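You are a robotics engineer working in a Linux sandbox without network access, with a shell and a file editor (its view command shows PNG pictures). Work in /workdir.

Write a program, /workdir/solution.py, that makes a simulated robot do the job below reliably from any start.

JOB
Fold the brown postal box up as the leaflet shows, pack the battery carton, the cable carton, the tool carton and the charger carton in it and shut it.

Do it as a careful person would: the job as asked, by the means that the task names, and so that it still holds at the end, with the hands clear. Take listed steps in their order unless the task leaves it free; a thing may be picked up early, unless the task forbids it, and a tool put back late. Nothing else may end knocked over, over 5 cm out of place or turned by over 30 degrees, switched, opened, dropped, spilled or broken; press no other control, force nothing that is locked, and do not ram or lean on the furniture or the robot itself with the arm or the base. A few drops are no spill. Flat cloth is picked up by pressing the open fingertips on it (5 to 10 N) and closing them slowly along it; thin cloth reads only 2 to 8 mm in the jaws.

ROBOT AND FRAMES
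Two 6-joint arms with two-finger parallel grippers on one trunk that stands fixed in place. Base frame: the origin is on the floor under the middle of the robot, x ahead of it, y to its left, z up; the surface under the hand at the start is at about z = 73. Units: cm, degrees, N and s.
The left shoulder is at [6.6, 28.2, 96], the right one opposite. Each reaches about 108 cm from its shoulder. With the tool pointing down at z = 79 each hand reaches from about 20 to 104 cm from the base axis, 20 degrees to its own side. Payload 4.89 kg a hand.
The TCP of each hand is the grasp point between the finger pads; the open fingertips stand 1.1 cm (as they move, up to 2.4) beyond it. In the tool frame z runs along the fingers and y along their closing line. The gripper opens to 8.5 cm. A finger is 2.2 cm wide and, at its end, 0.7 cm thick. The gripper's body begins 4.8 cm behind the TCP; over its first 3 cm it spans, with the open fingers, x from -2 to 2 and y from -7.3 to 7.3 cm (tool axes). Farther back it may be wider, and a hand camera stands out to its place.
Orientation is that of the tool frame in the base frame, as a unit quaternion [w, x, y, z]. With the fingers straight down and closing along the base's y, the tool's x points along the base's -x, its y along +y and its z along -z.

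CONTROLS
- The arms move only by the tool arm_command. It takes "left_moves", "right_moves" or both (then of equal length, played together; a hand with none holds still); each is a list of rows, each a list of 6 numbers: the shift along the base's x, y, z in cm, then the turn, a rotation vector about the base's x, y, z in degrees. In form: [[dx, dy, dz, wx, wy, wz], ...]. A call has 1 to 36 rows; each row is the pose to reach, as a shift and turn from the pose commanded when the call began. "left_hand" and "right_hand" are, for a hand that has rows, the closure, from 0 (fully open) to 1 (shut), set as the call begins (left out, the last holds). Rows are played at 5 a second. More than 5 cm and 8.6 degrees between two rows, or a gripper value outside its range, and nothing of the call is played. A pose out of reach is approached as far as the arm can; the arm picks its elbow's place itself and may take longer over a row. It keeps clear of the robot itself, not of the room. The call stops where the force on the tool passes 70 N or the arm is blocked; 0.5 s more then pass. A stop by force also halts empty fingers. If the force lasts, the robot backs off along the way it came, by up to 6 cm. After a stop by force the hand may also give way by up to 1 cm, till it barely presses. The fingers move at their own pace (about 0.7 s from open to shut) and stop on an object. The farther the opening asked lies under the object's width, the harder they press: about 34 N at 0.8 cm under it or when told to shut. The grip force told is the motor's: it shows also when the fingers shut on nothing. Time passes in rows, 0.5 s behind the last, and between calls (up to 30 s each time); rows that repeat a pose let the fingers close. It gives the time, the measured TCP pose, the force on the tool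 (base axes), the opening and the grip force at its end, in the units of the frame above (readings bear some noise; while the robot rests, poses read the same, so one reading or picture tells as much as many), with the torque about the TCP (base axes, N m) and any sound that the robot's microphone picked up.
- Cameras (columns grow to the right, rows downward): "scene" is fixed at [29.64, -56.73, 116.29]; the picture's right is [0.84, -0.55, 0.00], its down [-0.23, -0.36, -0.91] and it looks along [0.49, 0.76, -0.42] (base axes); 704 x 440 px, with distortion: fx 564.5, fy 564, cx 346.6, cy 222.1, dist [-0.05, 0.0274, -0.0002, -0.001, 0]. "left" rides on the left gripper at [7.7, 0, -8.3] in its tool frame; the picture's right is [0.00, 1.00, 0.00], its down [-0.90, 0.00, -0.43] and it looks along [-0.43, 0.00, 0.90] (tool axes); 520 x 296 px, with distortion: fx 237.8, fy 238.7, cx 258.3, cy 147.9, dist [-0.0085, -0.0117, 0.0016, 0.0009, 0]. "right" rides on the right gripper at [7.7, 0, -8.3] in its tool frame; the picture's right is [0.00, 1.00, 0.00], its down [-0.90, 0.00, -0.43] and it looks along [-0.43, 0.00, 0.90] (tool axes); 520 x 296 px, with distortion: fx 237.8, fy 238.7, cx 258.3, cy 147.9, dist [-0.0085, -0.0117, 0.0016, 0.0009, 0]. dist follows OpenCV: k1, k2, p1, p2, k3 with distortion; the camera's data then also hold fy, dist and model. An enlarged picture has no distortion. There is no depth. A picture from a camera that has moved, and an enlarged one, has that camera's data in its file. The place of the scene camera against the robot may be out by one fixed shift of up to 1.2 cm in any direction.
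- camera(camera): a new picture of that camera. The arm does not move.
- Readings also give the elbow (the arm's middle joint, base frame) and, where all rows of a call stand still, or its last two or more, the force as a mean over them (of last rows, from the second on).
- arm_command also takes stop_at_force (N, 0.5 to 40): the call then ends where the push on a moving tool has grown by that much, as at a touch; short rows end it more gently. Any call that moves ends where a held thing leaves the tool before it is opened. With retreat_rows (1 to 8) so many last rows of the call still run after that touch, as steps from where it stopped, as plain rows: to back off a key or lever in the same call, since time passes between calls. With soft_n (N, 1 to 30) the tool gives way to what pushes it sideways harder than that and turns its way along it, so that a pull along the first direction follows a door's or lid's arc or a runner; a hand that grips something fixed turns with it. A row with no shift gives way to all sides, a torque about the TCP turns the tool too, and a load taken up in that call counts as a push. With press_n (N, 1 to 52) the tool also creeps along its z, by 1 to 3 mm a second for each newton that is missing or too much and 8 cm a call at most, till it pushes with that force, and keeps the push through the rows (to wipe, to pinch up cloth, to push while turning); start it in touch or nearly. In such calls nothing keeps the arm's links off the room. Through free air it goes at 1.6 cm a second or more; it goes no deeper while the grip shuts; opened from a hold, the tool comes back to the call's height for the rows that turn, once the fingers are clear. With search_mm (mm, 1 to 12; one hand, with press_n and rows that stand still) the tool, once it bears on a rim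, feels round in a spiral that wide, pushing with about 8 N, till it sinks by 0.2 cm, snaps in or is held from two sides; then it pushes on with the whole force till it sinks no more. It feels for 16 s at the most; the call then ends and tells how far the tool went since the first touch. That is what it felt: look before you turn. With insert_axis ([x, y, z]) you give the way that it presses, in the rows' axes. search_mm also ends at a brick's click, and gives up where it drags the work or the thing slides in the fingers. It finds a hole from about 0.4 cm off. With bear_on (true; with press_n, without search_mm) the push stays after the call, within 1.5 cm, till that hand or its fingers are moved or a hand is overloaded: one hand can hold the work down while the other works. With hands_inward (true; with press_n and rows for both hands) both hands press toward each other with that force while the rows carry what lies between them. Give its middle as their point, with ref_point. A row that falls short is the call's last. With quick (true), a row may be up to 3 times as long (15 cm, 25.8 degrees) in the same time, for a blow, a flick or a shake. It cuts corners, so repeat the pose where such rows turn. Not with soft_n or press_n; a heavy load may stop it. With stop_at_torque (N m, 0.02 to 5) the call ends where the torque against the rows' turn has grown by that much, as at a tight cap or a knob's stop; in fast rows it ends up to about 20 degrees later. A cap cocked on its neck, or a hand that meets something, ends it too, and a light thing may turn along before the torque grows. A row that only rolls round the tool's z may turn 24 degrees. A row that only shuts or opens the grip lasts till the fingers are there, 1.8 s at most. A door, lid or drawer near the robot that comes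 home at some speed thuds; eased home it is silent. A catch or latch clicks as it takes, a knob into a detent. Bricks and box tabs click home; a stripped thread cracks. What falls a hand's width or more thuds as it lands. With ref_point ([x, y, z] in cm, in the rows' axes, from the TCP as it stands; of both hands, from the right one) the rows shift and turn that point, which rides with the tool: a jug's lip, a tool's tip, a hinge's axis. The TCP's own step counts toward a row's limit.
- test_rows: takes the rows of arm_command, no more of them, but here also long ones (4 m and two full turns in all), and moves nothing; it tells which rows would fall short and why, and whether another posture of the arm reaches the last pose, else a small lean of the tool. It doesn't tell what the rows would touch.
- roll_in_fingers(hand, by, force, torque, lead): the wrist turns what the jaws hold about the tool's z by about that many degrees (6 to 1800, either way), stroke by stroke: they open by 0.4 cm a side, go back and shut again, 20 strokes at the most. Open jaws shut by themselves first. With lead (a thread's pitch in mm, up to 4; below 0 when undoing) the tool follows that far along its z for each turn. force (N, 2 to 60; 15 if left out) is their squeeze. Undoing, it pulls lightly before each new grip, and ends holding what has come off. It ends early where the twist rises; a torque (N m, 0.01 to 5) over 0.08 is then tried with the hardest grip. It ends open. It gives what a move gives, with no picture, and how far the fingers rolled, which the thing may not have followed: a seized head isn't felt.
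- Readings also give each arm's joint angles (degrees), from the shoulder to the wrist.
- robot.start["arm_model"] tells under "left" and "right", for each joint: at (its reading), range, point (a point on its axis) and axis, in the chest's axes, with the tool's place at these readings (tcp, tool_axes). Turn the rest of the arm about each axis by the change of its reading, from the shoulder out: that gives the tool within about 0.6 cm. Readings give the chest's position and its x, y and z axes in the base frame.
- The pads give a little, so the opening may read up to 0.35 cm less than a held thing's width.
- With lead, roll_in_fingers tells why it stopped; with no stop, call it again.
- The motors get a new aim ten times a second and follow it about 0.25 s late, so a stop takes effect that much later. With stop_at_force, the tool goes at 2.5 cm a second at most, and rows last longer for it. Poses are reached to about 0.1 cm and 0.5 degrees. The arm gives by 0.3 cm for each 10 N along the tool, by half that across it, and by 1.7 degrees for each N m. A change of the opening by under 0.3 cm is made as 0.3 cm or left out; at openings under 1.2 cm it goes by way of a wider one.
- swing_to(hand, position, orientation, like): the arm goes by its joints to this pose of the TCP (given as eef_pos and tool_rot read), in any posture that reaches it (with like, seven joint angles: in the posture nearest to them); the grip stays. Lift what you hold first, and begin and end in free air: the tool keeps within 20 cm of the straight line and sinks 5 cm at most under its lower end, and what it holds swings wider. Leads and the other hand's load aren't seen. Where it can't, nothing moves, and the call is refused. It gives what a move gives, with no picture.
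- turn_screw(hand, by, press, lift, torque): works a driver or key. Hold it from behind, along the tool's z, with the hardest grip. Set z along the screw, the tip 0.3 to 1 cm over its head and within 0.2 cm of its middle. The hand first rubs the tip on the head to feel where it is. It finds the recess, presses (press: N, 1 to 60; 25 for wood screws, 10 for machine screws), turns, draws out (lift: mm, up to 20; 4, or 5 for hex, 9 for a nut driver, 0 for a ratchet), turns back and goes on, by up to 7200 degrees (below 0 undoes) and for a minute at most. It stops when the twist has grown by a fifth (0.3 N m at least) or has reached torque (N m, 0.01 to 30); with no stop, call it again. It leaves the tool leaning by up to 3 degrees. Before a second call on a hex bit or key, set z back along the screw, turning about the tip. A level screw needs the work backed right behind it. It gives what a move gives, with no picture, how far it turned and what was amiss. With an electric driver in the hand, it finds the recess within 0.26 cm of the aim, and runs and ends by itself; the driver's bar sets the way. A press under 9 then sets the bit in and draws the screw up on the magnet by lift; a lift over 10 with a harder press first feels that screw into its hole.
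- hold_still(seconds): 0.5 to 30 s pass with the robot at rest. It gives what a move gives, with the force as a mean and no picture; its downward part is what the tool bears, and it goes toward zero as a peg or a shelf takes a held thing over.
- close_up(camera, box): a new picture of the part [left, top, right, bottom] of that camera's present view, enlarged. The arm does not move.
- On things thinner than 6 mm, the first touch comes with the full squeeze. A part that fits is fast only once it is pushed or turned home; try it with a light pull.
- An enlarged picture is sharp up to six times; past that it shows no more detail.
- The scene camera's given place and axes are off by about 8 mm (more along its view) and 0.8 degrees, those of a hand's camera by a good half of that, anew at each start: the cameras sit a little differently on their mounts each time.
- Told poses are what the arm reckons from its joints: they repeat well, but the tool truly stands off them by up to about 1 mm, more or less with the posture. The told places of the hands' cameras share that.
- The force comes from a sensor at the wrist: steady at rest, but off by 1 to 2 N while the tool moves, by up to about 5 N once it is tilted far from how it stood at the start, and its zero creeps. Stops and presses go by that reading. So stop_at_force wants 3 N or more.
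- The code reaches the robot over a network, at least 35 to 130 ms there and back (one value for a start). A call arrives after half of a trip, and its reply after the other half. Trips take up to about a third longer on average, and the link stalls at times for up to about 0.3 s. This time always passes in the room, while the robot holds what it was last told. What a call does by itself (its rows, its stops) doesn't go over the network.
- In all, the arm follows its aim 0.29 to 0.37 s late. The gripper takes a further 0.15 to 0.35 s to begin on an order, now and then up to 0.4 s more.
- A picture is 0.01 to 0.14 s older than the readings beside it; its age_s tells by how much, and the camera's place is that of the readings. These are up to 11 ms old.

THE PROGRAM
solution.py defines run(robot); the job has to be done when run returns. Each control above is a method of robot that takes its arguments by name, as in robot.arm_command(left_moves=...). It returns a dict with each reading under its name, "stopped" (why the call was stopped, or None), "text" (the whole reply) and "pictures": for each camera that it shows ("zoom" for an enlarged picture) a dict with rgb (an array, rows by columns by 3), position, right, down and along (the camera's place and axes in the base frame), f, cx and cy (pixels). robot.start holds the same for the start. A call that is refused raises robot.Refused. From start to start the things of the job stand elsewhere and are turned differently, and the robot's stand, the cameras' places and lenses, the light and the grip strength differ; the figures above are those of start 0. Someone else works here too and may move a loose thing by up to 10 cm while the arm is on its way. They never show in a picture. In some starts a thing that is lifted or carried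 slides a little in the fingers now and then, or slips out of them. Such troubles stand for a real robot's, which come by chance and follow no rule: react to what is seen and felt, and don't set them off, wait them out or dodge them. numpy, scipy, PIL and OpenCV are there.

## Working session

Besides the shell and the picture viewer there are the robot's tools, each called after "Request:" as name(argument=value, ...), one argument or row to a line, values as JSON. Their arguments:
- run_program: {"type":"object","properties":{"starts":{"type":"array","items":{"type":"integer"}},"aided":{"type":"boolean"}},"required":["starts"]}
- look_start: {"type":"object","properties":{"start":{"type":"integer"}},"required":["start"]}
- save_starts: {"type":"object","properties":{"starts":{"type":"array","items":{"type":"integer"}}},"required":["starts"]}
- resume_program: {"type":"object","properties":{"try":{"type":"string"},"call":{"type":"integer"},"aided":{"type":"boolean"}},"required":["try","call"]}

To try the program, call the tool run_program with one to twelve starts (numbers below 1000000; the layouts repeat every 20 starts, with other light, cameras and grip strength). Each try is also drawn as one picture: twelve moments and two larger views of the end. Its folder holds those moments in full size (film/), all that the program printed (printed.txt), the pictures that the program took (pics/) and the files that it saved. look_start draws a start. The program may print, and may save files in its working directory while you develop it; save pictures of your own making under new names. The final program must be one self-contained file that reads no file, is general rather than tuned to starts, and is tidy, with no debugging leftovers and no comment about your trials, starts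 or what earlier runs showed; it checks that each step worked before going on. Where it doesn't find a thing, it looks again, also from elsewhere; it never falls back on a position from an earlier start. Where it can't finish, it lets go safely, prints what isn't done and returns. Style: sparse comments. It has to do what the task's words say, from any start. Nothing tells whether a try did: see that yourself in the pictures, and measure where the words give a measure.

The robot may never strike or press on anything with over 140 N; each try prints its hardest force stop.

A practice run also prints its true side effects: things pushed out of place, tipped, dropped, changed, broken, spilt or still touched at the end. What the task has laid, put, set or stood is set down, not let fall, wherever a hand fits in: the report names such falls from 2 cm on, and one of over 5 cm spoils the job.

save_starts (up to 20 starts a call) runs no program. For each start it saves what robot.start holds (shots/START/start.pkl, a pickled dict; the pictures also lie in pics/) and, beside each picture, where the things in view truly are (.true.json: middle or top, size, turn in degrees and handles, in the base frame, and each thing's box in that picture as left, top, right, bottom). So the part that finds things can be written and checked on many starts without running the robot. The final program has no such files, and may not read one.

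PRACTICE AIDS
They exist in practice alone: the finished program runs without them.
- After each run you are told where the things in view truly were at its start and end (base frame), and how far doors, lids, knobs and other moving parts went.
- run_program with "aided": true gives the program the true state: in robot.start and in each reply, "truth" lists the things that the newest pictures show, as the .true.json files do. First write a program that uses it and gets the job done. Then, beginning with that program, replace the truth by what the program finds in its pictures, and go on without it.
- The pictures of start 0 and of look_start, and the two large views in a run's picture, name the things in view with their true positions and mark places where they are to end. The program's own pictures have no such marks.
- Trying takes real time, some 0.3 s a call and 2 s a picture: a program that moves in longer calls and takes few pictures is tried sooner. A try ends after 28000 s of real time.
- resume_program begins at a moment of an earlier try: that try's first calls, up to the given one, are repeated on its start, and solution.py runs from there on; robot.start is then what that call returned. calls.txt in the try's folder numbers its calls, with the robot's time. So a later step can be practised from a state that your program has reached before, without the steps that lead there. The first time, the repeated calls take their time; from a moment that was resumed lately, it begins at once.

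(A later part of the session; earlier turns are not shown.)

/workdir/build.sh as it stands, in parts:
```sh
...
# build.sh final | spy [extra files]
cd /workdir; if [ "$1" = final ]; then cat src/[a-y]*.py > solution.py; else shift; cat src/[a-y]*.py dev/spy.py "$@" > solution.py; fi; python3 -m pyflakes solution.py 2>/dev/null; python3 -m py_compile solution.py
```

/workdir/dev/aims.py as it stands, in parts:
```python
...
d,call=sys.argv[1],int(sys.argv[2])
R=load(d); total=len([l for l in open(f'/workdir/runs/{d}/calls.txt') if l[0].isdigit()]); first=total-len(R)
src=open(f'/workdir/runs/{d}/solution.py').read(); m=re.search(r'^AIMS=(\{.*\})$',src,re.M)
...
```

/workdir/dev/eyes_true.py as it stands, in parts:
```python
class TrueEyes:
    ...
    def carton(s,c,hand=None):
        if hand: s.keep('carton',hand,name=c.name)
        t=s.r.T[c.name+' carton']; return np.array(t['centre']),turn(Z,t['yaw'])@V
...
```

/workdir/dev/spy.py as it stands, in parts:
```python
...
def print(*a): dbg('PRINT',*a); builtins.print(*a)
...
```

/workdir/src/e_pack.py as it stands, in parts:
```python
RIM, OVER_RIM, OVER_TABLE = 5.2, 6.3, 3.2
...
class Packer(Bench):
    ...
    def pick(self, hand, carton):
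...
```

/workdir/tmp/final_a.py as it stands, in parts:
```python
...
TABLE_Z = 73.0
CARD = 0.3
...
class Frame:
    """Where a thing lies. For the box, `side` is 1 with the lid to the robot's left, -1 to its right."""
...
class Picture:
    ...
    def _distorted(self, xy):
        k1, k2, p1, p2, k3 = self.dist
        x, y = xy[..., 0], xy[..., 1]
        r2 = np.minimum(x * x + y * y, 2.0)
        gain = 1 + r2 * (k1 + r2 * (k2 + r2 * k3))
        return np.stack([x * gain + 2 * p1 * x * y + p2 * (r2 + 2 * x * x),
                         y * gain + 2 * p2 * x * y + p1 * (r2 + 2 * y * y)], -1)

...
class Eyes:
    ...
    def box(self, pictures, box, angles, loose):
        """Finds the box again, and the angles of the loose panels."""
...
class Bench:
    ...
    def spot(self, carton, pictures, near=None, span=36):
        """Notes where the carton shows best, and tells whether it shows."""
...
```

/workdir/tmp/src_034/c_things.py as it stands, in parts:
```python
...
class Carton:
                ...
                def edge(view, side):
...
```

View /workdir/tmp/mont.png

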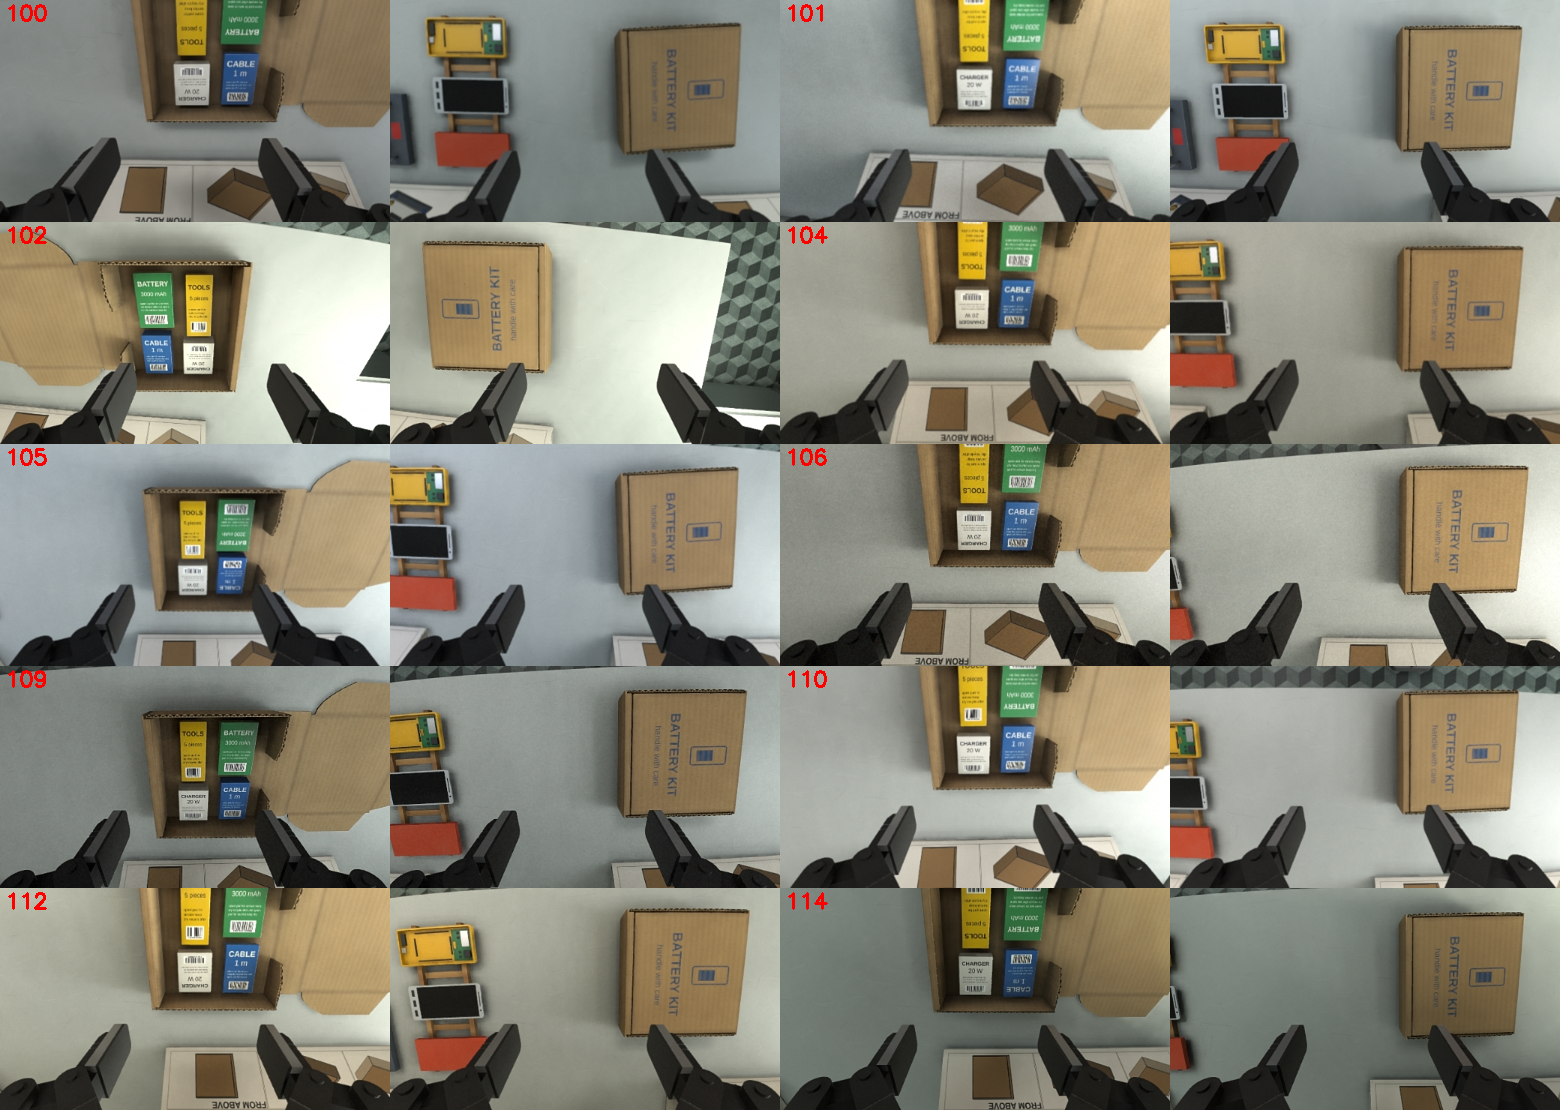

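```bash
cd /workdir && python3 - <<'E'
import ast,re,collections,glob
src=open('solution.py').read(); t=ast.parse(src)
words=collections.Counter(re.findall(r'\w+',src))
for n in ast.walk(t):
    name=n.name if isinstance(n,(ast.FunctionDef,ast.ClassDef)) else n.id if isinstance(n,ast.Name) and isinstance(n.ctx,ast.Store) else n.attr if isinstance(n,ast.Attribute) and isinstance(n.ctx,ast.Store) else None
    if name and words[name]<2: print('unused',name)
for f in ast.walk(t):
    if isinstance(f,ast.FunctionDef):
        loads={n.id for n in ast.walk(f) if isinstance(n,ast.Name) and isinstance(n.ctx,ast.Load)}
        st={n.id for n in ast.walk(f) if isinstance(n,ast.Name) and isinstance(n.ctx,ast.Store)}|{a.arg for a in f.args.args}
        if st-loads-{'_','self'}: print(f.name,st-loads-{'_','self'})
print([l for l in src.split('\n') if len(l)>125])
for d in sorted(glob.glob('runs/050_start*')):
    s=''.join('c' if 'camera' in l else '.' for l in open(d+'/calls.txt') if l[:1].isdigit())
    g=[len(x) for x in s.split('c')]
    k=g.index(max(g[:45]))
    print(d[-3:],'before',k,' '.join(map(str,g[k+1:-12])))
E
```

```text
unused run
['        grid = box.origin + cell * np.dstack([*np.meshgrid(*[np.arange(-cells, cells + 1)] * 2), np.zeros([2 * cells + 1] * 2)])']
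100 before 28 2 1 4 0 5 1 1 4 0 5 1 1 4 0 5 1 1 4 0 5 1 1 1 1 2 9
101 before 23 1 1 4 0 5 1 1 4 0 5 1 1 6 1 4 0 5 1 1 4 0 5 1 1 1 1 2 9
102 before 23 1 1 4 0 5 1 1 4 0 5 1 1 4 0 5 1 1 4 0 5 1 1 1 1 2 9
104 before 23 1 1 4 0 5 1 1 4 0 5 1 1 4 0 5 1 1 4 0 5 1 1 1 1 2 9
105 before 23 1 1 4 0 5 1 1 4 0 5 1 1 4 0 5 1 1 5 1 4 0 5 1 1 1 1 2 9
106 before 23 1 1 4 0 5 1 1 4 0 5 1 1 4 0 5 1 1 4 0 5 1 1 1 1 2 9
109 before 23 1 1 4 0 5 1 1 4 0 5 1 1 4 0 5 1 1 4 0 5 1 1 1 1 2 9
110 before 23 1 1 4 0 5 1 1 4 0 5 1 1 4 0 5 1 1 4 0 5 1 1 1 1 2 9
112 before 23 1 1 4 0 5 1 1 4 0 5 1 1 6 1 3 0 5 1 1 4 0 5 1 1 1 1 2 9
114 before 23 1 1 4 0 5 1 1 4 0 5 2 1 4 0 5 1 1 6 1 4 0 5 1 1 1 1 2 9
```

```bash
cd /workdir && ls && ls src && wc -l src/* solution.py && cat build.sh && grep -n "Slipped\|def pick\|def put\|return False" src/*.py
```

```text
__pycache__
build.sh
dev
last.sh
pics
runs
shots
solution.py
src
src_old
start0
tmp
v.sh
a_core.py
b_sight.py
c_things.py
d_bench.py
e_pack.py
f_fold.py
g_lid.py
   262 src/a_core.py
   197 src/b_sight.py
   153 src/c_things.py
   204 src/d_bench.py
   191 src/e_pack.py
   254 src/f_fold.py
   178 src/g_lid.py
  1439 solution.py
  2878 total
#!/bin/bash
# build.sh final | spy [extra files]
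cd /workdir; if [ "$1" = final ]; then cat src/[a-y]*.py > solution.py; else shift; cat src/[a-y]*.py dev/spy.py "$@" > solution.py; fi; python3 -m pyflakes solution.py 2>/dev/null; python3 -m py_compile solution.py
src/a_core.py:25:class Slipped(Failed):
src/a_core.py:252:                raise Slipped(why)
src/a_core.py:262:        return False
src/d_bench.py:204:        return False
src/e_pack.py:51:        return False
src/e_pack.py:76:    def pick(self, hand, carton):
src/e_pack.py:81:            return False
src/e_pack.py:95:        return False
src/e_pack.py:111:            raise Slipped("the fingers are empty")
src/e_pack.py:143:    def put(self, carton, spot, slack=0.5):
src/e_pack.py:161:            except Slipped:
```

```bash
cd /workdir && awk 'length > 120 {print FILENAME": "FNR": "length}' src/*.py; grep -n "print(" src/*.py
```

```text
src/b_sight.py: 64: 125
src/b_sight.py: 145: 128
src/b_sight.py: 165: 121
src/d_bench.py: 162: 121
src/e_pack.py: 11: 121
src/e_pack.py: 39: 125
src/e_pack.py: 44: 124
src/f_fold.py: 16: 125
src/f_fold.py: 64: 121
src/f_fold.py: 117: 122
src/f_fold.py: 194: 122
src/f_fold.py: 215: 124
src/g_lid.py: 92: 123
src/d_bench.py:201:                print(f"Could not {name}: {trouble}")
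src/g_lid.py:176:            print("Not done:", ", ".join(name for name, _, _ in plan[number:]))
src/g_lid.py:178:    print("The box is folded, packed and shut.")
```

```bash
cd /workdir && cat src/e_pack.py; sed -n 185,204p src/d_bench.py; sed -n 150,178p src/g_lid.py
```

```text
RIM, OVER_RIM, OVER_TABLE = 5.2, 6.3, 3.2
ON_LID = 23 * V


class Packer(Bench):
    """Handles the cartons."""

    def drag(self, hand, carton, place):
        """A fingertip on its top draws a carton to where the fingers have room, or tips it flat if it stands on edge."""
        inside = abs(self.box.to_local(place.origin)).max() < 8.2
        if inside:
            hand = self.front
            self.hold(self.rear, 22, 30, 18, 3)
        base = self.box.to_local(place.origin)
        across = U if abs(base[0]) > abs(base[1]) else V
        way = across * np.sign(base @ across) * (-1 if inside else 1)
        top, moves = base + carton.height * Z, [(carton.slot - base) * [1, 1, 0] if inside else 3.5 * way]
        if carton.height > carton.width:
            thin = place.axes[:, 1] @ self.box.axes
            way = thin * np.sign(thin @ way)
            top += (carton.width / 2 + 0.2) * way
            lever = carton.height * Z - 0.5 * way
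            moves = [turn(np.cross(Z, way), a) @ lever - lever for a in steps(0, 50, 10)]
        flank = np.cross(way, Z)
        touch = tips_at(*top, tool_axes(-Z, flank * np.sign(flank @ (0.2 * V - U))))
        self.travel({hand: shifted(touch, 3 * Z)}, {hand: 0})
        if self.move({hand: [shifted(touch, -0.6 * Z)]}, step=0.25, guard=4):
            self.press(hand, self.aim(hand), 5)
            self.move({hand: [shifted(self.aim(hand), move) for move in moves]}, step=0.5, guard=15)
        self.move({hand: [at_height(self.aim(hand), 12)]})
        if inside:
            self.let_go(self.rear)

    def look_down(self, hand, carton):
        """Looks for the carton round its last place, and tips it flat if it has fallen on edge."""
        last = self.places[carton]
        near, on_rim = (Frame(*last.origin[:2], last.yaw, z=z) for z in (min(last.origin[2], TABLE_Z + CARD), TABLE_Z + RIM))
        hover = self.before_leaflet(at_height((self.box.to_local(near.origin), DOWN), 17), 1)
        for _ in range(3):
            self.travel({hand: hover, self.other(hand): self.aside(self.other(hand))}, {hand: OPEN}, 17)
            picture = self.eyes.picture(hand)
            if self.spot(carton, [picture], near, 14) or carton in self.fallen and self.spot(carton, [picture], on_rim, 14):
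                return True
            score, place, standing = max(((*shape.find(picture, near, 8, ignore=self.leaflet.covers(picture)), shape)
                                          for shape in carton.on_edge()), key=lambda found: found[0])
            if carton not in self.fallen or score < CARTON_SEEN:
                break
            self.drag(hand, standing, place)
        return False

    def seek(self, carton, hand=None):
        """Looks at the carton from close by; if it isn't there, for it from farther off."""
        for attempt in range(3):
            if attempt == 1:
                self.spot(carton, self.pair(AHEAD.origin, 27, 55))
            elif attempt == 2:
                self.spot(carton, self.pair(AHEAD.origin + 8 * U, 38, 48) + self.closer_pairs(self.box))
            if carton in self.places and self.look_down(hand or self.nearer_hand(self.places[carton].origin), carton):
                return self.places[carton]
            hand = None
        raise Failed(f"the {carton.name} is not in sight")

    def best_grasp(self, carton, opening):
        """Of the two grasps across the carton, the one with room and with the camera toward the free table."""
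        place, spheres = self.places[carton], hand_spheres(opening)
        base, lengthwise = self.box.to_local(place.origin), place.axes[:, 0] @ self.box.axes

        def merit(pose):
            room = self.leaflet.clearance(self.box.to_world(pose[0] + spheres[:, :3] @ pose[1].T)) - spheres[:, 3]
            return min(room.min(), 1.0) + pose[1][:, 0] @ unit(-40 * U - base)

        return max((carton.grasp(base, side * lengthwise) for side in (1, -1)), key=merit)

    def pick(self, hand, carton):
        opening = carton.width + (0.9 if self.places[carton].origin[2] > TABLE_Z else 1.6)
        above = shifted(self.best_grasp(carton, opening), OVER_RIM * Z)
        self.travel({hand: above, self.other(hand): self.aside(self.other(hand))}, {hand: opening}, 12)
        if not self.spot(carton, [self.eyes.picture(hand)], self.places[carton], 1.5):
            return False
        place = self.places[carton]
        lengthwise = place.axes[:, 0] @ self.box.axes
        grasp = carton.grasp(self.box.to_local(place.origin), lengthwise * np.sign(lengthwise @ above[1][:, 0]))
        at_wall = self.move({hand: [shifted(grasp, 5 * Z), grasp]}, step=0.5, guard=6)
        if not at_wall:
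            excess = self.grip(hand, carton.width - 1.2) - carton.width
            if -0.6 < excess < 0.2:
                return True
            at_wall = excess > 0
            self.grip(hand, max(opening, self.arms.width(hand) + 0.5))
        self.move({hand: [shifted(grasp, OVER_RIM * Z)]})
        if at_wall and self.spot(carton, [self.eyes.picture(hand)], place, 1):
            self.drag(hand, carton, place)
        return False

    def offset_in_hand(self, hand, carton):
        """How far the carton has slid in the fingers, in the box's axes."""
        position, axes = self.arms.pose(hand)
        base = position - carton.grasp(np.zeros(3))[0][2] * Z
        picture, yaw = self.eyes.picture(hand), np.degrees(np.arctan2(axes[1, 0], axes[0, 0]))
        scores, places = zip(*(carton.find(picture, Frame(*base[:2], yaw, z=base[2] - sunk), 2.5, 0)
                               for sunk in steps(-0.6, 1.2, 0.3)))
        middle = np.average([place.origin for place in places], 0, np.exp(20 * np.array(scores)))
        offset = (middle - base) @ self.box.axes * [1, 0, 1]
        return offset * (abs(offset) > 0.45) * (max(scores) > CARTON_SEEN)

    def carry(self, hand, carton, goal, height):
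        self.travel({hand: goal}, height=height, step=3, carrying=True)
        if self.arms.width(hand) < carton.width - 0.7:
            raise Slipped("the fingers are empty")

    def lower(self, hand, pose):
        """Lowers the load until it stands; tells how far above the pose that is."""
        self.move({hand: [pose]}, step=0.5, guard=6, carrying=True)
        return self.pose(hand)[0][2] - pose[0][2]

    def release(self, hand, carton):
        self.grip(hand, carton.width + 0.45)
        self.move({hand: [at_height(self.aim(hand), 12)]}, step=2)

    def deliver(self, hand, carton, spot):
        start = self.aim(hand)
        gate = at_height((start[0] * min(1, 15.5 / abs(start[0]).max()), DOWN), start[0][2] + OVER_TABLE)
        if abs(start[0]).max() > 17:
            self.carry(hand, carton, gate, gate[0][2])
        above = shifted(carton.grasp(spot), OVER_RIM * Z)
        dodge = np.zeros(3)
        for attempt in range(4):
            self.carry(hand, carton, above, above[0][2])
            box = self.eyes.box([self.eyes.picture(self.other(hand))], self.box, self.angles, ())[0]
            if apart(box, self.box, PANELS["bottom"].outline) > 0.6:
                self.box = box
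            goal = shifted(carton.grasp(spot), dodge - self.offset_in_hand(hand, carton) * [1, 1, 0.5])
            self.carry(hand, carton, shifted(goal, OVER_RIM * Z), 0)
            short = self.lower(hand, goal)
            on_rim = short > 3.2
            if short < 1.35 or (attempt > 1 and not on_rim):
                return
            dodge += np.sign(spot[0]) * (-0.4 if on_rim else 0.25) * U
        raise Failed(f"the {carton.name} does not go into the box")

    def put(self, carton, spot, slack=0.5):
        """Brings the carton to a spot in the box frame and sees that it lies there."""
        hand = None
        for attempt in range(8):
            place = self.seek(carton, hand)
            corners = self.box.to_local(place.to_world(carton.outline))
            off = (abs(corners - spot) - abs(carton.outline))[:, :2].max()
            if carton not in self.fallen and off < slack + 0.07 * attempt:
                return
            if attempt > 4 and abs(corners).max() < 8.5:
                return
            hand = self.nearer_hand(place.origin)
            if not self.pick(hand, carton):
                continue
            taken_at = self.arms.aim[hand]
            self.fallen.discard(carton)
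            try:
                self.deliver(hand, carton, spot)
            except Slipped:
                self.fallen.add(carton)
            except Failed:
                back = self.box.local_pose(taken_at)
                self.carry(hand, carton, shifted(back, OVER_RIM * Z), CLEAR + 1)
                self.lower(hand, back)
                raise
            finally:
                self.places[carton] = Frame(*self.arms.pose(hand)[0][:2], 0, z=TABLE_Z + CARD)
                self.release(hand, carton)
        raise Failed(f"the {carton.name} does not get to its place")

    def room(self, carton, frames, outlines):
        """The gap between the carton and some outlines that lie in any of these frames."""
        points = self.places[carton].to_world(along_outline(carton.outline)[0])
        points = np.concatenate([frame.to_local(points)[:, :2] for frame in frames]).tolist()
        contours = [np.float32(outline[:, :2]) for outline in outlines]
        return min(-cv2.pointPolygonTest(contour, point, True) for contour in contours for point in points)

    def make_room(self, outlines, frames=None):
        """Cartons that are in the way wait on the flat lid."""
        for carton in list(self.places):
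            if self.room(carton, frames or [self.box], outlines) < 0.1 and self.places[carton].origin[2] == TABLE_Z:
                self.put(carton, carton.slot + ON_LID)

    def pack(self):
        self.step_aside(self.rear)
        self.look(self.front, 3)
        for slack in (0.5, 0.85):
            for carton in CARTONS:
                self.put(carton, carton.slot, slack)
    def take_stock(self, loose):
        """Finds everything anew after a step went wrong."""
        pictures = self.pair(AHEAD.origin, 27, 55)
        self.box, self.angles = self.eyes.box(pictures, self.box, self.angles, loose)
        for carton in CARTONS:
            self.spot(carton, pictures)

    def attempt(self, name, step, loose):
        """Does a step; when it goes wrong, lets go, looks and begins it again. `loose` are the panels it moves."""
        for number in range(4):
            try:
                if number and self.leaflet:
                    self.take_stock(loose)
                step()
                return True
            except (Failed, self.arms.robot.Refused) as trouble:
                print(f"Could not {name}: {trouble}")
                with suppress(Failed, self.arms.robot.Refused):
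                    self.withdraw()
        return False
            self.centre_box()
            self.raise_back()
            self.wings_in()
        else:
            self.travel({self.rear: corner_pose(-1, 26, WALLS_FREE)}, {self.rear: 4.5}, 18)
        self.tuck_flap()
        self.angles.update(dict.fromkeys([*HINGED, "flap"], 90))
        pictures = [self.view(self.front, [-1, -14, 0], 30), self.view(self.rear, [-1, 14, 0], 28)]
        self.box, self.angles = self.eyes.box(pictures, self.box, self.angles, HINGED)
        if self.opening() > 6:
            raise Failed("the lid does not stay shut")


def run(robot):
    job = Closer(robot)
    plan = [("find the box", job.survey, ()),
            ("raise the sides", job.raise_sides, with_children("near side") + with_children("far side")),
            ("fold the front ears in", lambda: job.fold_ears("front"), ["near front ear", "far front ear"]),
            ("fold the back ears in", lambda: job.fold_ears("back"), ["near back ear", "far back ear"]),
            ("roll the front wall over", job.close_front, ["front wall"]),
            ("pack the cartons", job.pack, ()),
            ("crease the lid's wings", job.crease_wings, WINGS),
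            ("crease the lid's flap", job.crease_flap, ["flap"]),
            ("shut the lid", job.shut, [*HINGED, *WINGS])]
    for number, (name, step, loose) in enumerate(plan):
        if not job.attempt(name, step, loose):
            print("Not done:", ", ".join(name for name, _, _ in plan[number:]))
            return
    print("The box is folded, packed and shut.")
```

```bash
cd /workdir && for s in b_sight.py:64 b_sight.py:145 b_sight.py:165 d_bench.py:162 f_fold.py:16 f_fold.py:64 f_fold.py:117 f_fold.py:194 f_fold.py:215 g_lid.py:92; do f=${s%%:*}; n=${s##*:}; echo "--- $s"; sed -n "$((n-1)),$((n+1))p" src/$f; done
```

```text
--- b_sight.py:64
        local = (points - self.position) @ self.axes
        return self._distorted(np.clip(local[..., :2] / np.maximum(local[..., 2:], 0.5), -30, 30)) * self.focal + self.centre

--- b_sight.py:145
        cells = int(span / cell) + half
        grid = box.origin + cell * np.dstack([*np.meshgrid(*[np.arange(-cells, cells + 1)] * 2), np.zeros([2 * cells + 1] * 2)])
        maps = [picture.sample(picture.card * picture.seen, picture.pixels(grid)) for picture in pictures]
--- b_sight.py:165
            angles[name] = max([expected, *range(-12, 97, 4)], key=lambda a: -0.7 * abs(a - expected) + sum(
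                np.vdot(self.draw(p.seen.shape, p.pixels, box, {**angles, name: a}), p.card * p.seen) for p in pictures))
        return angles
--- d_bench.py:162
            middle = picture.cast(picture.position + picture.axes[:, 2], TABLE_Z)
            score, place = carton.find(picture, near or Frame(*middle[:2], 0), span, ignore=self.leaflet.covers(picture))
            if score > best:
--- f_fold.py:16
def way_between(start, goal, count):
    return [Frame(*(start.origin + t * (goal.origin - start.origin))[:2], start.yaw + t * (goal.yaw - start.yaw), start.side)
            for t in np.linspace(0, 1, count + 1)[1:]]
--- f_fold.py:64
            self.move({hand: [at(0, overlap)]}, rest=1)
        self.move({hand: [at(a, overlap * min(1, 1.6 - a / 50) + curl * a / angle) for a in steps(0, angle, 5)]}, rest=2)
        lifted = self.force(hand) @ crease.out > 0.14 * newtons
--- f_fold.py:117
        self.take_side()
        self.arms.move({self.front: [frame.world_pose(SIDE_GRIP) for frame in way_between(self.box, goal, 10)]}, step=1.2)
        self.box = goal
--- f_fold.py:194
        if self.angles.get("front wall", 0) < 25:
            if not any(self.pry(hand, "front wall", FRONT, 0 * U, -V, newtons, 42, 0.25) for newtons in (11, 12, 13, 14)):
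                raise Failed("the front wall does not lift")
--- f_fold.py:215
        for a, width in ((15, 4.6), (35, 4.0), (50, 3.3), (65, 2.5)):
            self.move({hand: [inner_tip(-7.46 + 3.3 * cos(a) + 0.15 * sin(a), 5.06 - 3.3 * sin(a) + 0.15 * cos(a), width)]},
                      {hand: width}, step=0.6)
--- g_lid.py:92
        bent = max(self.angles.get("lid", 0), 0)
        arc = [push_pose(Crease("lid", {"back wall": min(a - bent, 90)}), LID_LENGTH, -4 * U, axes, max(a - 90, bent), 2.0)
               for a in steps(max(168 - self.opening(), 8), 127.5, 7)]
```

```bash
cd /workdir && python3 - <<'E'
import re
def sub(f,a,b):
    s=open(f).read(); assert s.count(a)==1,(f,a,s.count(a)); open(f,'w').write(s.replace(a,b))
sub('src/b_sight.py',"""        return self._distorted(np.clip(local[..., :2] / np.maximum(local[..., 2:], 0.5), -30, 30)) * self.focal + self.centre
""","""        flat = np.clip(local[..., :2] / np.maximum(local[..., 2:], 0.5), -30, 30)
        return self._distorted(flat) * self.focal + self.centre
""")
sub('src/b_sight.py',"""        grid = box.origin + cell * np.dstack([*np.meshgrid(*[np.arange(-cells, cells + 1)] * 2), np.zeros([2 * cells + 1] * 2)])
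""","""        ticks = np.arange(-cells, cells + 1)
        grid = box.origin + cell * np.dstack([*np.meshgrid(ticks, ticks), np.zeros((len(ticks), len(ticks)))])
""")
sub('src/e_pack.py',"""            if not self.pick(hand, carton):
                continue
""","""            if not self.pick(hand, carton):
                print(f"No hold on the {carton.name}; looking again.")
                continue
""")
sub('src/e_pack.py',"""            except Slipped:
""","""            except Slipped:
                print(f"The {carton.name} slipped out; picking it up again.")
""")
sub('src/e_pack.py','''"""A fingertip on its top draws a carton to where the fingers have room, or tips it flat if it stands on edge."""''','''"""A fingertip on its top draws a carton to where the fingers have room, or tips it flat if it is on edge."""''')
sub('src/e_pack.py',"""        near, on_rim = (Frame(*last.origin[:2], last.yaw, z=z) for z in (min(last.origin[2], TABLE_Z + CARD), TABLE_Z + RIM))
""","""        near = Frame(*last.origin[:2], last.yaw, z=min(last.origin[2], TABLE_Z + CARD))
        on_rim = Frame(*last.origin[:2], last.yaw, z=TABLE_Z + RIM)
""")
sub('src/e_pack.py',"""            if self.spot(carton, [picture], near, 14) or carton in self.fallen and self.spot(carton, [picture], on_rim, 14):
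                return True
""","""            if self.spot(carton, [picture], near, 14):
                return True
            if carton in self.fallen and self.spot(carton, [picture], on_rim, 14):
                return True
""")
sub('src/f_fold.py',"""    return [Frame(*(start.origin + t * (goal.origin - start.origin))[:2], start.yaw + t * (goal.yaw - start.yaw), start.side)
            for t in np.linspace(0, 1, count + 1)[1:]]
""","""    shift, yaw = goal.origin - start.origin, goal.yaw - start.yaw
    return [Frame(*(start.origin + t * shift)[:2], start.yaw + t * yaw, start.side)
            for t in np.linspace(0, 1, count + 1)[1:]]
""")
E
sed -n 138,152p src/b_sight.py; ./build.sh final && diff tmp/final_a.py solution.py | head -80; cp solution.py tmp/final_b.py
```

```text
        before, peak, after = (fall[index, best + k] for k in (-1, 0, 1))
        offset = offsets[best + 6] + 0.25 * (after - before) / (2 * peak - before - after)
        return index, pixels[index] + offset[:, None] * normals[index], normals[index], outline.sum()

    def search(self, pictures, box, angles, span, yaws, sides):
        """The frame, within `span` of the given one, whose outline covers most card and least table."""
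        cell, half = 0.6, 62
        cells = int(span / cell) + half
        ticks = np.arange(-cells, cells + 1)
        grid = box.origin + cell * np.dstack([*np.meshgrid(ticks, ticks), np.zeros((len(ticks), len(ticks)))])
        maps = [picture.sample(picture.card * picture.seen, picture.pixels(grid)) for picture in pictures]
        best = -np.inf, box
        for side in sides:
            for yaw in yaws:
                frame = Frame(*box.origin[:2], yaw, side)
326c326,327
<         return self._distorted(np.clip(local[..., :2] / np.maximum(local[..., 2:], 0.5), -30, 30)) * self.focal + self.centre
---
>         flat = np.clip(local[..., :2] / np.maximum(local[..., 2:], 0.5), -30, 30)
>         return self._distorted(flat) * self.focal + self.centre
407c408,409
<         grid = box.origin + cell * np.dstack([*np.meshgrid(*[np.arange(-cells, cells + 1)] * 2), np.zeros([2 * cells + 1] * 2)])
---
>         ticks = np.arange(-cells, cells + 1)
>         grid = box.origin + cell * np.dstack([*np.meshgrid(ticks, ticks), np.zeros((len(ticks), len(ticks)))])
827c829
<         """A fingertip on its top draws a carton to where the fingers have room, or tips it flat if it stands on edge."""
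---
>         """A fingertip on its top draws a carton to where the fingers have room, or tips it flat if it is on edge."""
855c857,858
<         near, on_rim = (Frame(*last.origin[:2], last.yaw, z=z) for z in (min(last.origin[2], TABLE_Z + CARD), TABLE_Z + RIM))
---
>         near = Frame(*last.origin[:2], last.yaw, z=min(last.origin[2], TABLE_Z + CARD))
>         on_rim = Frame(*last.origin[:2], last.yaw, z=TABLE_Z + RIM)
860c863,865
<             if self.spot(carton, [picture], near, 14) or carton in self.fallen and self.spot(carton, [picture], on_rim, 14):
---
>             if self.spot(carton, [picture], near, 14):
>                 return True
>             if carton in self.fallen and self.spot(carton, [picture], on_rim, 14):
971a977
>                 print(f"No hold on the {carton.name}; looking again.")
977a984
>                 print(f"The {carton.name} slipped out; picking it up again.")
1023c1030,1031
<     return [Frame(*(start.origin + t * (goal.origin - start.origin))[:2], start.yaw + t * (goal.yaw - start.yaw), start.side)
---
>     shift, yaw = goal.origin - start.origin, goal.yaw - start.yaw
>     return [Frame(*(start.origin + t * shift)[:2], start.yaw + t * yaw, start.side)
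```

Request:
run_program(
  starts=[103,107,108,111,113,115,116,117,118,119],
  aided=false,
)

```text
start 103: the program ran to its end; ended at 782 s after 319 calls; force stops 0; side effects: none; picture: runs/051_start103/film.png
truly, at the start (base frame, cm): brown postal box middle [59.8, 5.0, 73.1], turned 0.0 degrees; battery carton middle [48.4, 45.8, 73.8], turned -141.0 degrees; brown postal box inside top [59.8, 5.2, 73.3], turned 0.0 degrees; cable carton middle [74.9, 42.8, 74.0], turned -164.0 degrees; tool carton middle [46.8, -16.3, 73.9], turned 49.0 degrees; charger carton middle [57.5, -29.3, 74.2], turned 148.0 degrees; brown postal box lid flap middle [59.6, 35.4, 73.1], turned to 0.0 degrees (shut 90.0, open 0.0); brown postal box lid middle [59.6, 25.7, 73.1], turned to 0.0 degrees (shut 90.0, open 0.0); brown postal box inner wall middle [59.9, -11.2, 73.1], turned to 0.0 degrees (shut 90.0, open 0.0); brown postal box wall top middle [59.9, -8.4, 73.1], turned to -0.0 degrees (shut 90.0, open 0.0); brown postal box front wall middle [59.9, -5.6, 73.1], turned to -0.0 degrees (shut 90.0, open 0.0); brown postal box right lid wing middle [69.7, 26.1, 73.1], turned to 0.0 degrees (shut 90.0, open 0.0); brown postal box left lid wing middle [49.6, 26.0, 73.1], turned to 0.0 degrees (shut 90.0, open 0.0); brown postal box left front ear middle [48.8, -5.8, 73.1], turned to -0.0 degrees (shut 90.0, open 0.0); brown postal box right front ear middle [71.0, -5.7, 73.1], turned to -0.0 degrees (shut 90.0, open 0.0); brown postal box back wall middle [59.7, 15.6, 73.1], turned to -0.0 degrees (shut 90.0, open 0.0)
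truly, at the end (base frame, cm): brown postal box inside top [55.6, -11.8, 73.3], turned 3.0 degrees; brown postal box wall top middle [56.0, -19.8, 78.0], turned to 91.3 degrees (shut 90.0, open 0.0); brown postal box back wall middle [55.3, -3.8, 75.6], turned to 90.5 degrees (shut 90.0, open 0.0); brown postal box front wall middle [56.0, -20.1, 75.6], turned to 89.4 degrees (shut 90.0, open 0.0); brown postal box lid flap middle [56.0, -19.0, 76.0], turned to 95.0 degrees (shut 90.0, open 0.0); brown postal box inner wall middle [56.0, -19.4, 75.6], turned to 87.9 degrees (shut 90.0, open 0.0); brown postal box lid middle [55.6, -11.5, 78.0], turned to 89.5 degrees (shut 90.0, open 0.0); brown postal box right lid wing middle [63.9, -11.5, 76.2], turned to 87.7 degrees (shut 90.0, open 0.0); brown postal box right side middle [64.3, -11.6, 75.6], turned to 89.3 degrees (shut 90.0, open 0.0); brown postal box left lid wing middle [47.4, -12.2, 76.2], turned to 87.8 degrees (shut 90.0, open 0.0); brown postal box left side middle [47.0, -12.3, 75.6], turned to 89.7 degrees (shut 90.0, open 0.0); postal box leaflet middle [83.4, 9.4, 86.3], turned -88.0 degrees; new screen middle [57.5, -44.5, 74.0], turned -90.0 degrees; wooden parts rest middle [57.5, -44.5, 73.4], turned -90.0 degrees; red pressure pad middle [66.5, -44.5, 74.3], turned -90.0 degrees; open yellow phone middle [48.5, -44.5, 74.3], turned -90.0 degrees
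truly, parts that move: brown postal box lid flap turns from 90 (shut) to 0 (open) degrees: 0 at the start, 0 to 161.8 on the way, 95 at the end; brown postal box lid turns from 90 (shut) to 0 (open) degrees: 0 at the start, -0.8 to 89.5 on the way, 89.5 at the end; brown postal box inner wall turns from 90 (shut) to 0 (open) degrees: 0 at the start, 0 to 108.8 on the way, 87.9 at the end; brown postal box wall top turns from 90 (shut) to 0 (open) degrees: -0 at the start, -0 to 97.3 on the way, 91.3 at the end; brown postal box front wall turns from 90 (shut) to 0 (open) degrees: -0 at the start, -0.1 to 91.9 on the way, 89.4 at the end; brown postal box right lid wing turns from 90 (shut) to 0 (open) degrees: 0 at the start, 0 to 95.3 on the way, 87.7 at the end; brown postal box left lid wing turns from 90 (shut) to 0 (open) degrees: 0 at the start, 0 to 101.6 on the way, 87.8 at the end; brown postal box left front ear turns from 90 (shut) to 0 (open) degrees: -0 at the start, -27.9 to 155.5 on the way, 89.6 at the end
The box is folded, packed and shut.

start 107: the program ran to its end; ended at 788 s after 330 calls; force stops 0; side effects: none; picture: runs/051_start107/film.png
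truly, at the start (base frame, cm): brown postal box middle [67.3, 2.4, 73.1], turned -10.0 degrees; battery carton middle [64.2, 41.2, 73.8], turned -112.0 degrees; brown postal box inside top [67.3, 2.5, 73.3], turned -10.0 degrees; cable carton middle [89.6, 34.0, 74.0], turned -9.0 degrees; tool carton middle [72.6, -29.2, 73.9], turned 136.0 degrees; charger carton middle [82.5, -35.5, 74.2], turned -151.0 degrees; brown postal box left back ear middle [58.1, 14.6, 73.1], turned to 0.0 degrees (shut 90.0, open 0.0); brown postal box left lid wing middle [60.8, 24.8, 73.1], turned to 0.0 degrees (shut 90.0, open 0.0); brown postal box left side middle [56.3, 4.2, 73.1], turned to -0.0 degrees (shut 90.0, open 0.0); brown postal box left front ear middle [54.5, -6.4, 73.1], turned to -0.0 degrees (shut 90.0, open 0.0); brown postal box inner wall middle [64.6, -13.6, 73.1], turned to 0.0 degrees (shut 90.0, open 0.0); brown postal box back wall middle [69.0, 12.9, 73.1], turned to -0.0 degrees (shut 90.0, open 0.0); brown postal box lid middle [70.7, 22.8, 73.1], turned to 0.0 degrees (shut 90.0, open 0.0); brown postal box wall top middle [65.0, -10.9, 73.1], turned to -0.0 degrees (shut 90.0, open 0.0); brown postal box front wall middle [65.5, -8.1, 73.1], turned to -0.0 degrees (shut 90.0, open 0.0); brown postal box lid flap middle [72.3, 32.3, 73.1], turned to 0.0 degrees (shut 90.0, open 0.0)
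truly, at the end (base frame, cm): brown postal box middle [65.7, -12.0, 73.1], turned 1.0 degrees; brown postal box inside top [65.7, -11.9, 73.3], turned 1.0 degrees; brown postal box wall top middle [65.8, -19.9, 78.0], turned to 92.3 degrees (shut 90.0, open 0.0); brown postal box back wall middle [65.6, -3.9, 75.6], turned to 90.5 degrees (shut 90.0, open 0.0); brown postal box lid flap middle [65.8, -19.2, 76.1], turned to 91.2 degrees (shut 90.0, open 0.0); brown postal box front wall middle [65.8, -20.2, 75.6], turned to 89.4 degrees (shut 90.0, open 0.0); brown postal box inner wall middle [65.8, -19.5, 75.6], turned to 86.9 degrees (shut 90.0, open 0.0); brown postal box lid middle [65.7, -11.6, 78.1], turned to 89.3 degrees (shut 90.0, open 0.0); brown postal box right lid wing middle [74.0, -11.8, 76.2], turned to 87.7 degrees (shut 90.0, open 0.0); brown postal box right side middle [74.4, -11.9, 75.6], turned to 89.4 degrees (shut 90.0, open 0.0); brown postal box left lid wing middle [57.4, -12.0, 76.2], turned to 87.8 degrees (shut 90.0, open 0.0); brown postal box left side middle [57.0, -12.1, 75.6], turned to 89.7 degrees (shut 90.0, open 0.0); postal box leaflet middle [98.5, -1.9, 86.3], turned -92.0 degrees; new screen middle [72.5, -49.5, 74.0], turned -90.0 degrees; open yellow phone middle [63.5, -49.5, 74.3], turned -90.0 degrees; wooden parts rest middle [72.5, -49.5, 73.4], turned -90.0 degrees
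truly, parts that move: brown postal box left back ear turns from 90 (shut) to 0 (open) degrees: 0 at the start, -26.7 to 155.7 on the way, 90 at the end; brown postal box left lid wing turns from 90 (shut) to 0 (open) degrees: 0 at the start, 0 to 98 on the way, 87.8 at the end; brown postal box left side turns from 90 (shut) to 0 (open) degrees: -0 at the start, -0 to 145.7 on the way, 89.7 at the end; brown postal box left front ear turns from 90 (shut) to 0 (open) degrees: -0 at the start, -26.8 to 156.8 on the way, 89.6 at the end; brown postal box inner wall turns from 90 (shut) to 0 (open) degrees: 0 at the start, -1.7 to 108.2 on the way, 86.9 at the end; brown postal box back wall turns from 90 (shut) to 0 (open) degrees: -0 at the start, -0.2 to 90.5 on the way, 90.5 at the end; brown postal box lid turns from 90 (shut) to 0 (open) degrees: 0 at the start, -0.7 to 89.3 on the way, 89.3 at the end; brown postal box wall top turns from 90 (shut) to 0 (open) degrees: -0 at the start, -0 to 98.1 on the way, 92.3 at the end
The box is folded, packed and shut.

start 108: the program ran to its end; ended at 770 s after 326 calls; force stops 0; side effects: none; picture: runs/051_start108/film.png
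truly, at the start (base frame, cm): brown postal box middle [58.8, -3.5, 73.1], turned 30.0 degrees; battery carton middle [56.9, 36.5, 73.8], turned -175.0 degrees; brown postal box inside top [58.7, -3.4, 73.3], turned 30.0 degrees; cable carton middle [67.4, 39.1, 74.0], turned -87.0 degrees; tool carton middle [62.2, -35.7, 73.9], turned -155.0 degrees; charger carton middle [49.0, -22.4, 74.2], turned 33.0 degrees; brown postal box inner wall middle [66.9, -17.5, 73.1], turned to -0.0 degrees (shut 90.0, open 0.0); brown postal box left front ear middle [54.6, -18.4, 73.1], turned to -0.0 degrees (shut 90.0, open 0.0); brown postal box wall top middle [65.6, -15.1, 73.1], turned to -0.0 degrees (shut 90.0, open 0.0); brown postal box front wall middle [64.1, -12.7, 73.1], turned to -0.0 degrees (shut 90.0, open 0.0); new screen middle [62.5, -49.5, 74.0], turned -90.0 degrees; wooden parts rest middle [62.5, -49.5, 73.4], turned -90.0 degrees; red pressure pad middle [71.5, -49.5, 74.3], turned -90.0 degrees; open yellow phone middle [53.5, -49.5, 74.3], turned -90.0 degrees; brown postal box right lid wing middle [56.9, 19.8, 73.1], turned to 0.0 degrees (shut 90.0, open 0.0); brown postal box right front ear middle [73.8, -7.2, 73.1], turned to -0.0 degrees (shut 90.0, open 0.0)
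truly, at the end (base frame, cm): brown postal box middle [61.0, -11.9, 73.1], turned 4.0 degrees; brown postal box inside top [61.0, -11.7, 73.3], turned 4.0 degrees; brown postal box wall top middle [61.5, -19.7, 78.0], turned to 90.8 degrees (shut 90.0, open 0.0); brown postal box back wall middle [60.5, -3.8, 75.6], turned to 90.5 degrees (shut 90.0, open 0.0); brown postal box lid flap middle [61.5, -19.0, 76.1], turned to 92.9 degrees (shut 90.0, open 0.0); brown postal box front wall middle [61.6, -20.1, 75.6], turned to 89.4 degrees (shut 90.0, open 0.0); brown postal box inner wall middle [61.5, -19.4, 75.6], turned to 88.4 degrees (shut 90.0, open 0.0); brown postal box lid middle [61.0, -11.5, 78.1], turned to 89.2 degrees (shut 90.0, open 0.0); brown postal box right lid wing middle [69.3, -11.2, 76.2], turned to 87.7 degrees (shut 90.0, open 0.0); brown postal box right side middle [69.7, -11.3, 75.6], turned to 89.2 degrees (shut 90.0, open 0.0); brown postal box left lid wing middle [52.7, -12.3, 76.2], turned to 87.7 degrees (shut 90.0, open 0.0); brown postal box left side middle [52.3, -12.5, 75.6], turned to 89.4 degrees (shut 90.0, open 0.0); postal box leaflet middle [88.3, 8.0, 86.3], turned -87.0 degrees; new screen middle [62.5, -49.5, 74.0], turned -90.0 degrees; red pressure pad middle [71.5, -49.5, 74.3], turned -90.0 degrees; wooden parts rest middle [62.5, -49.5, 73.4], turned -90.0 degrees
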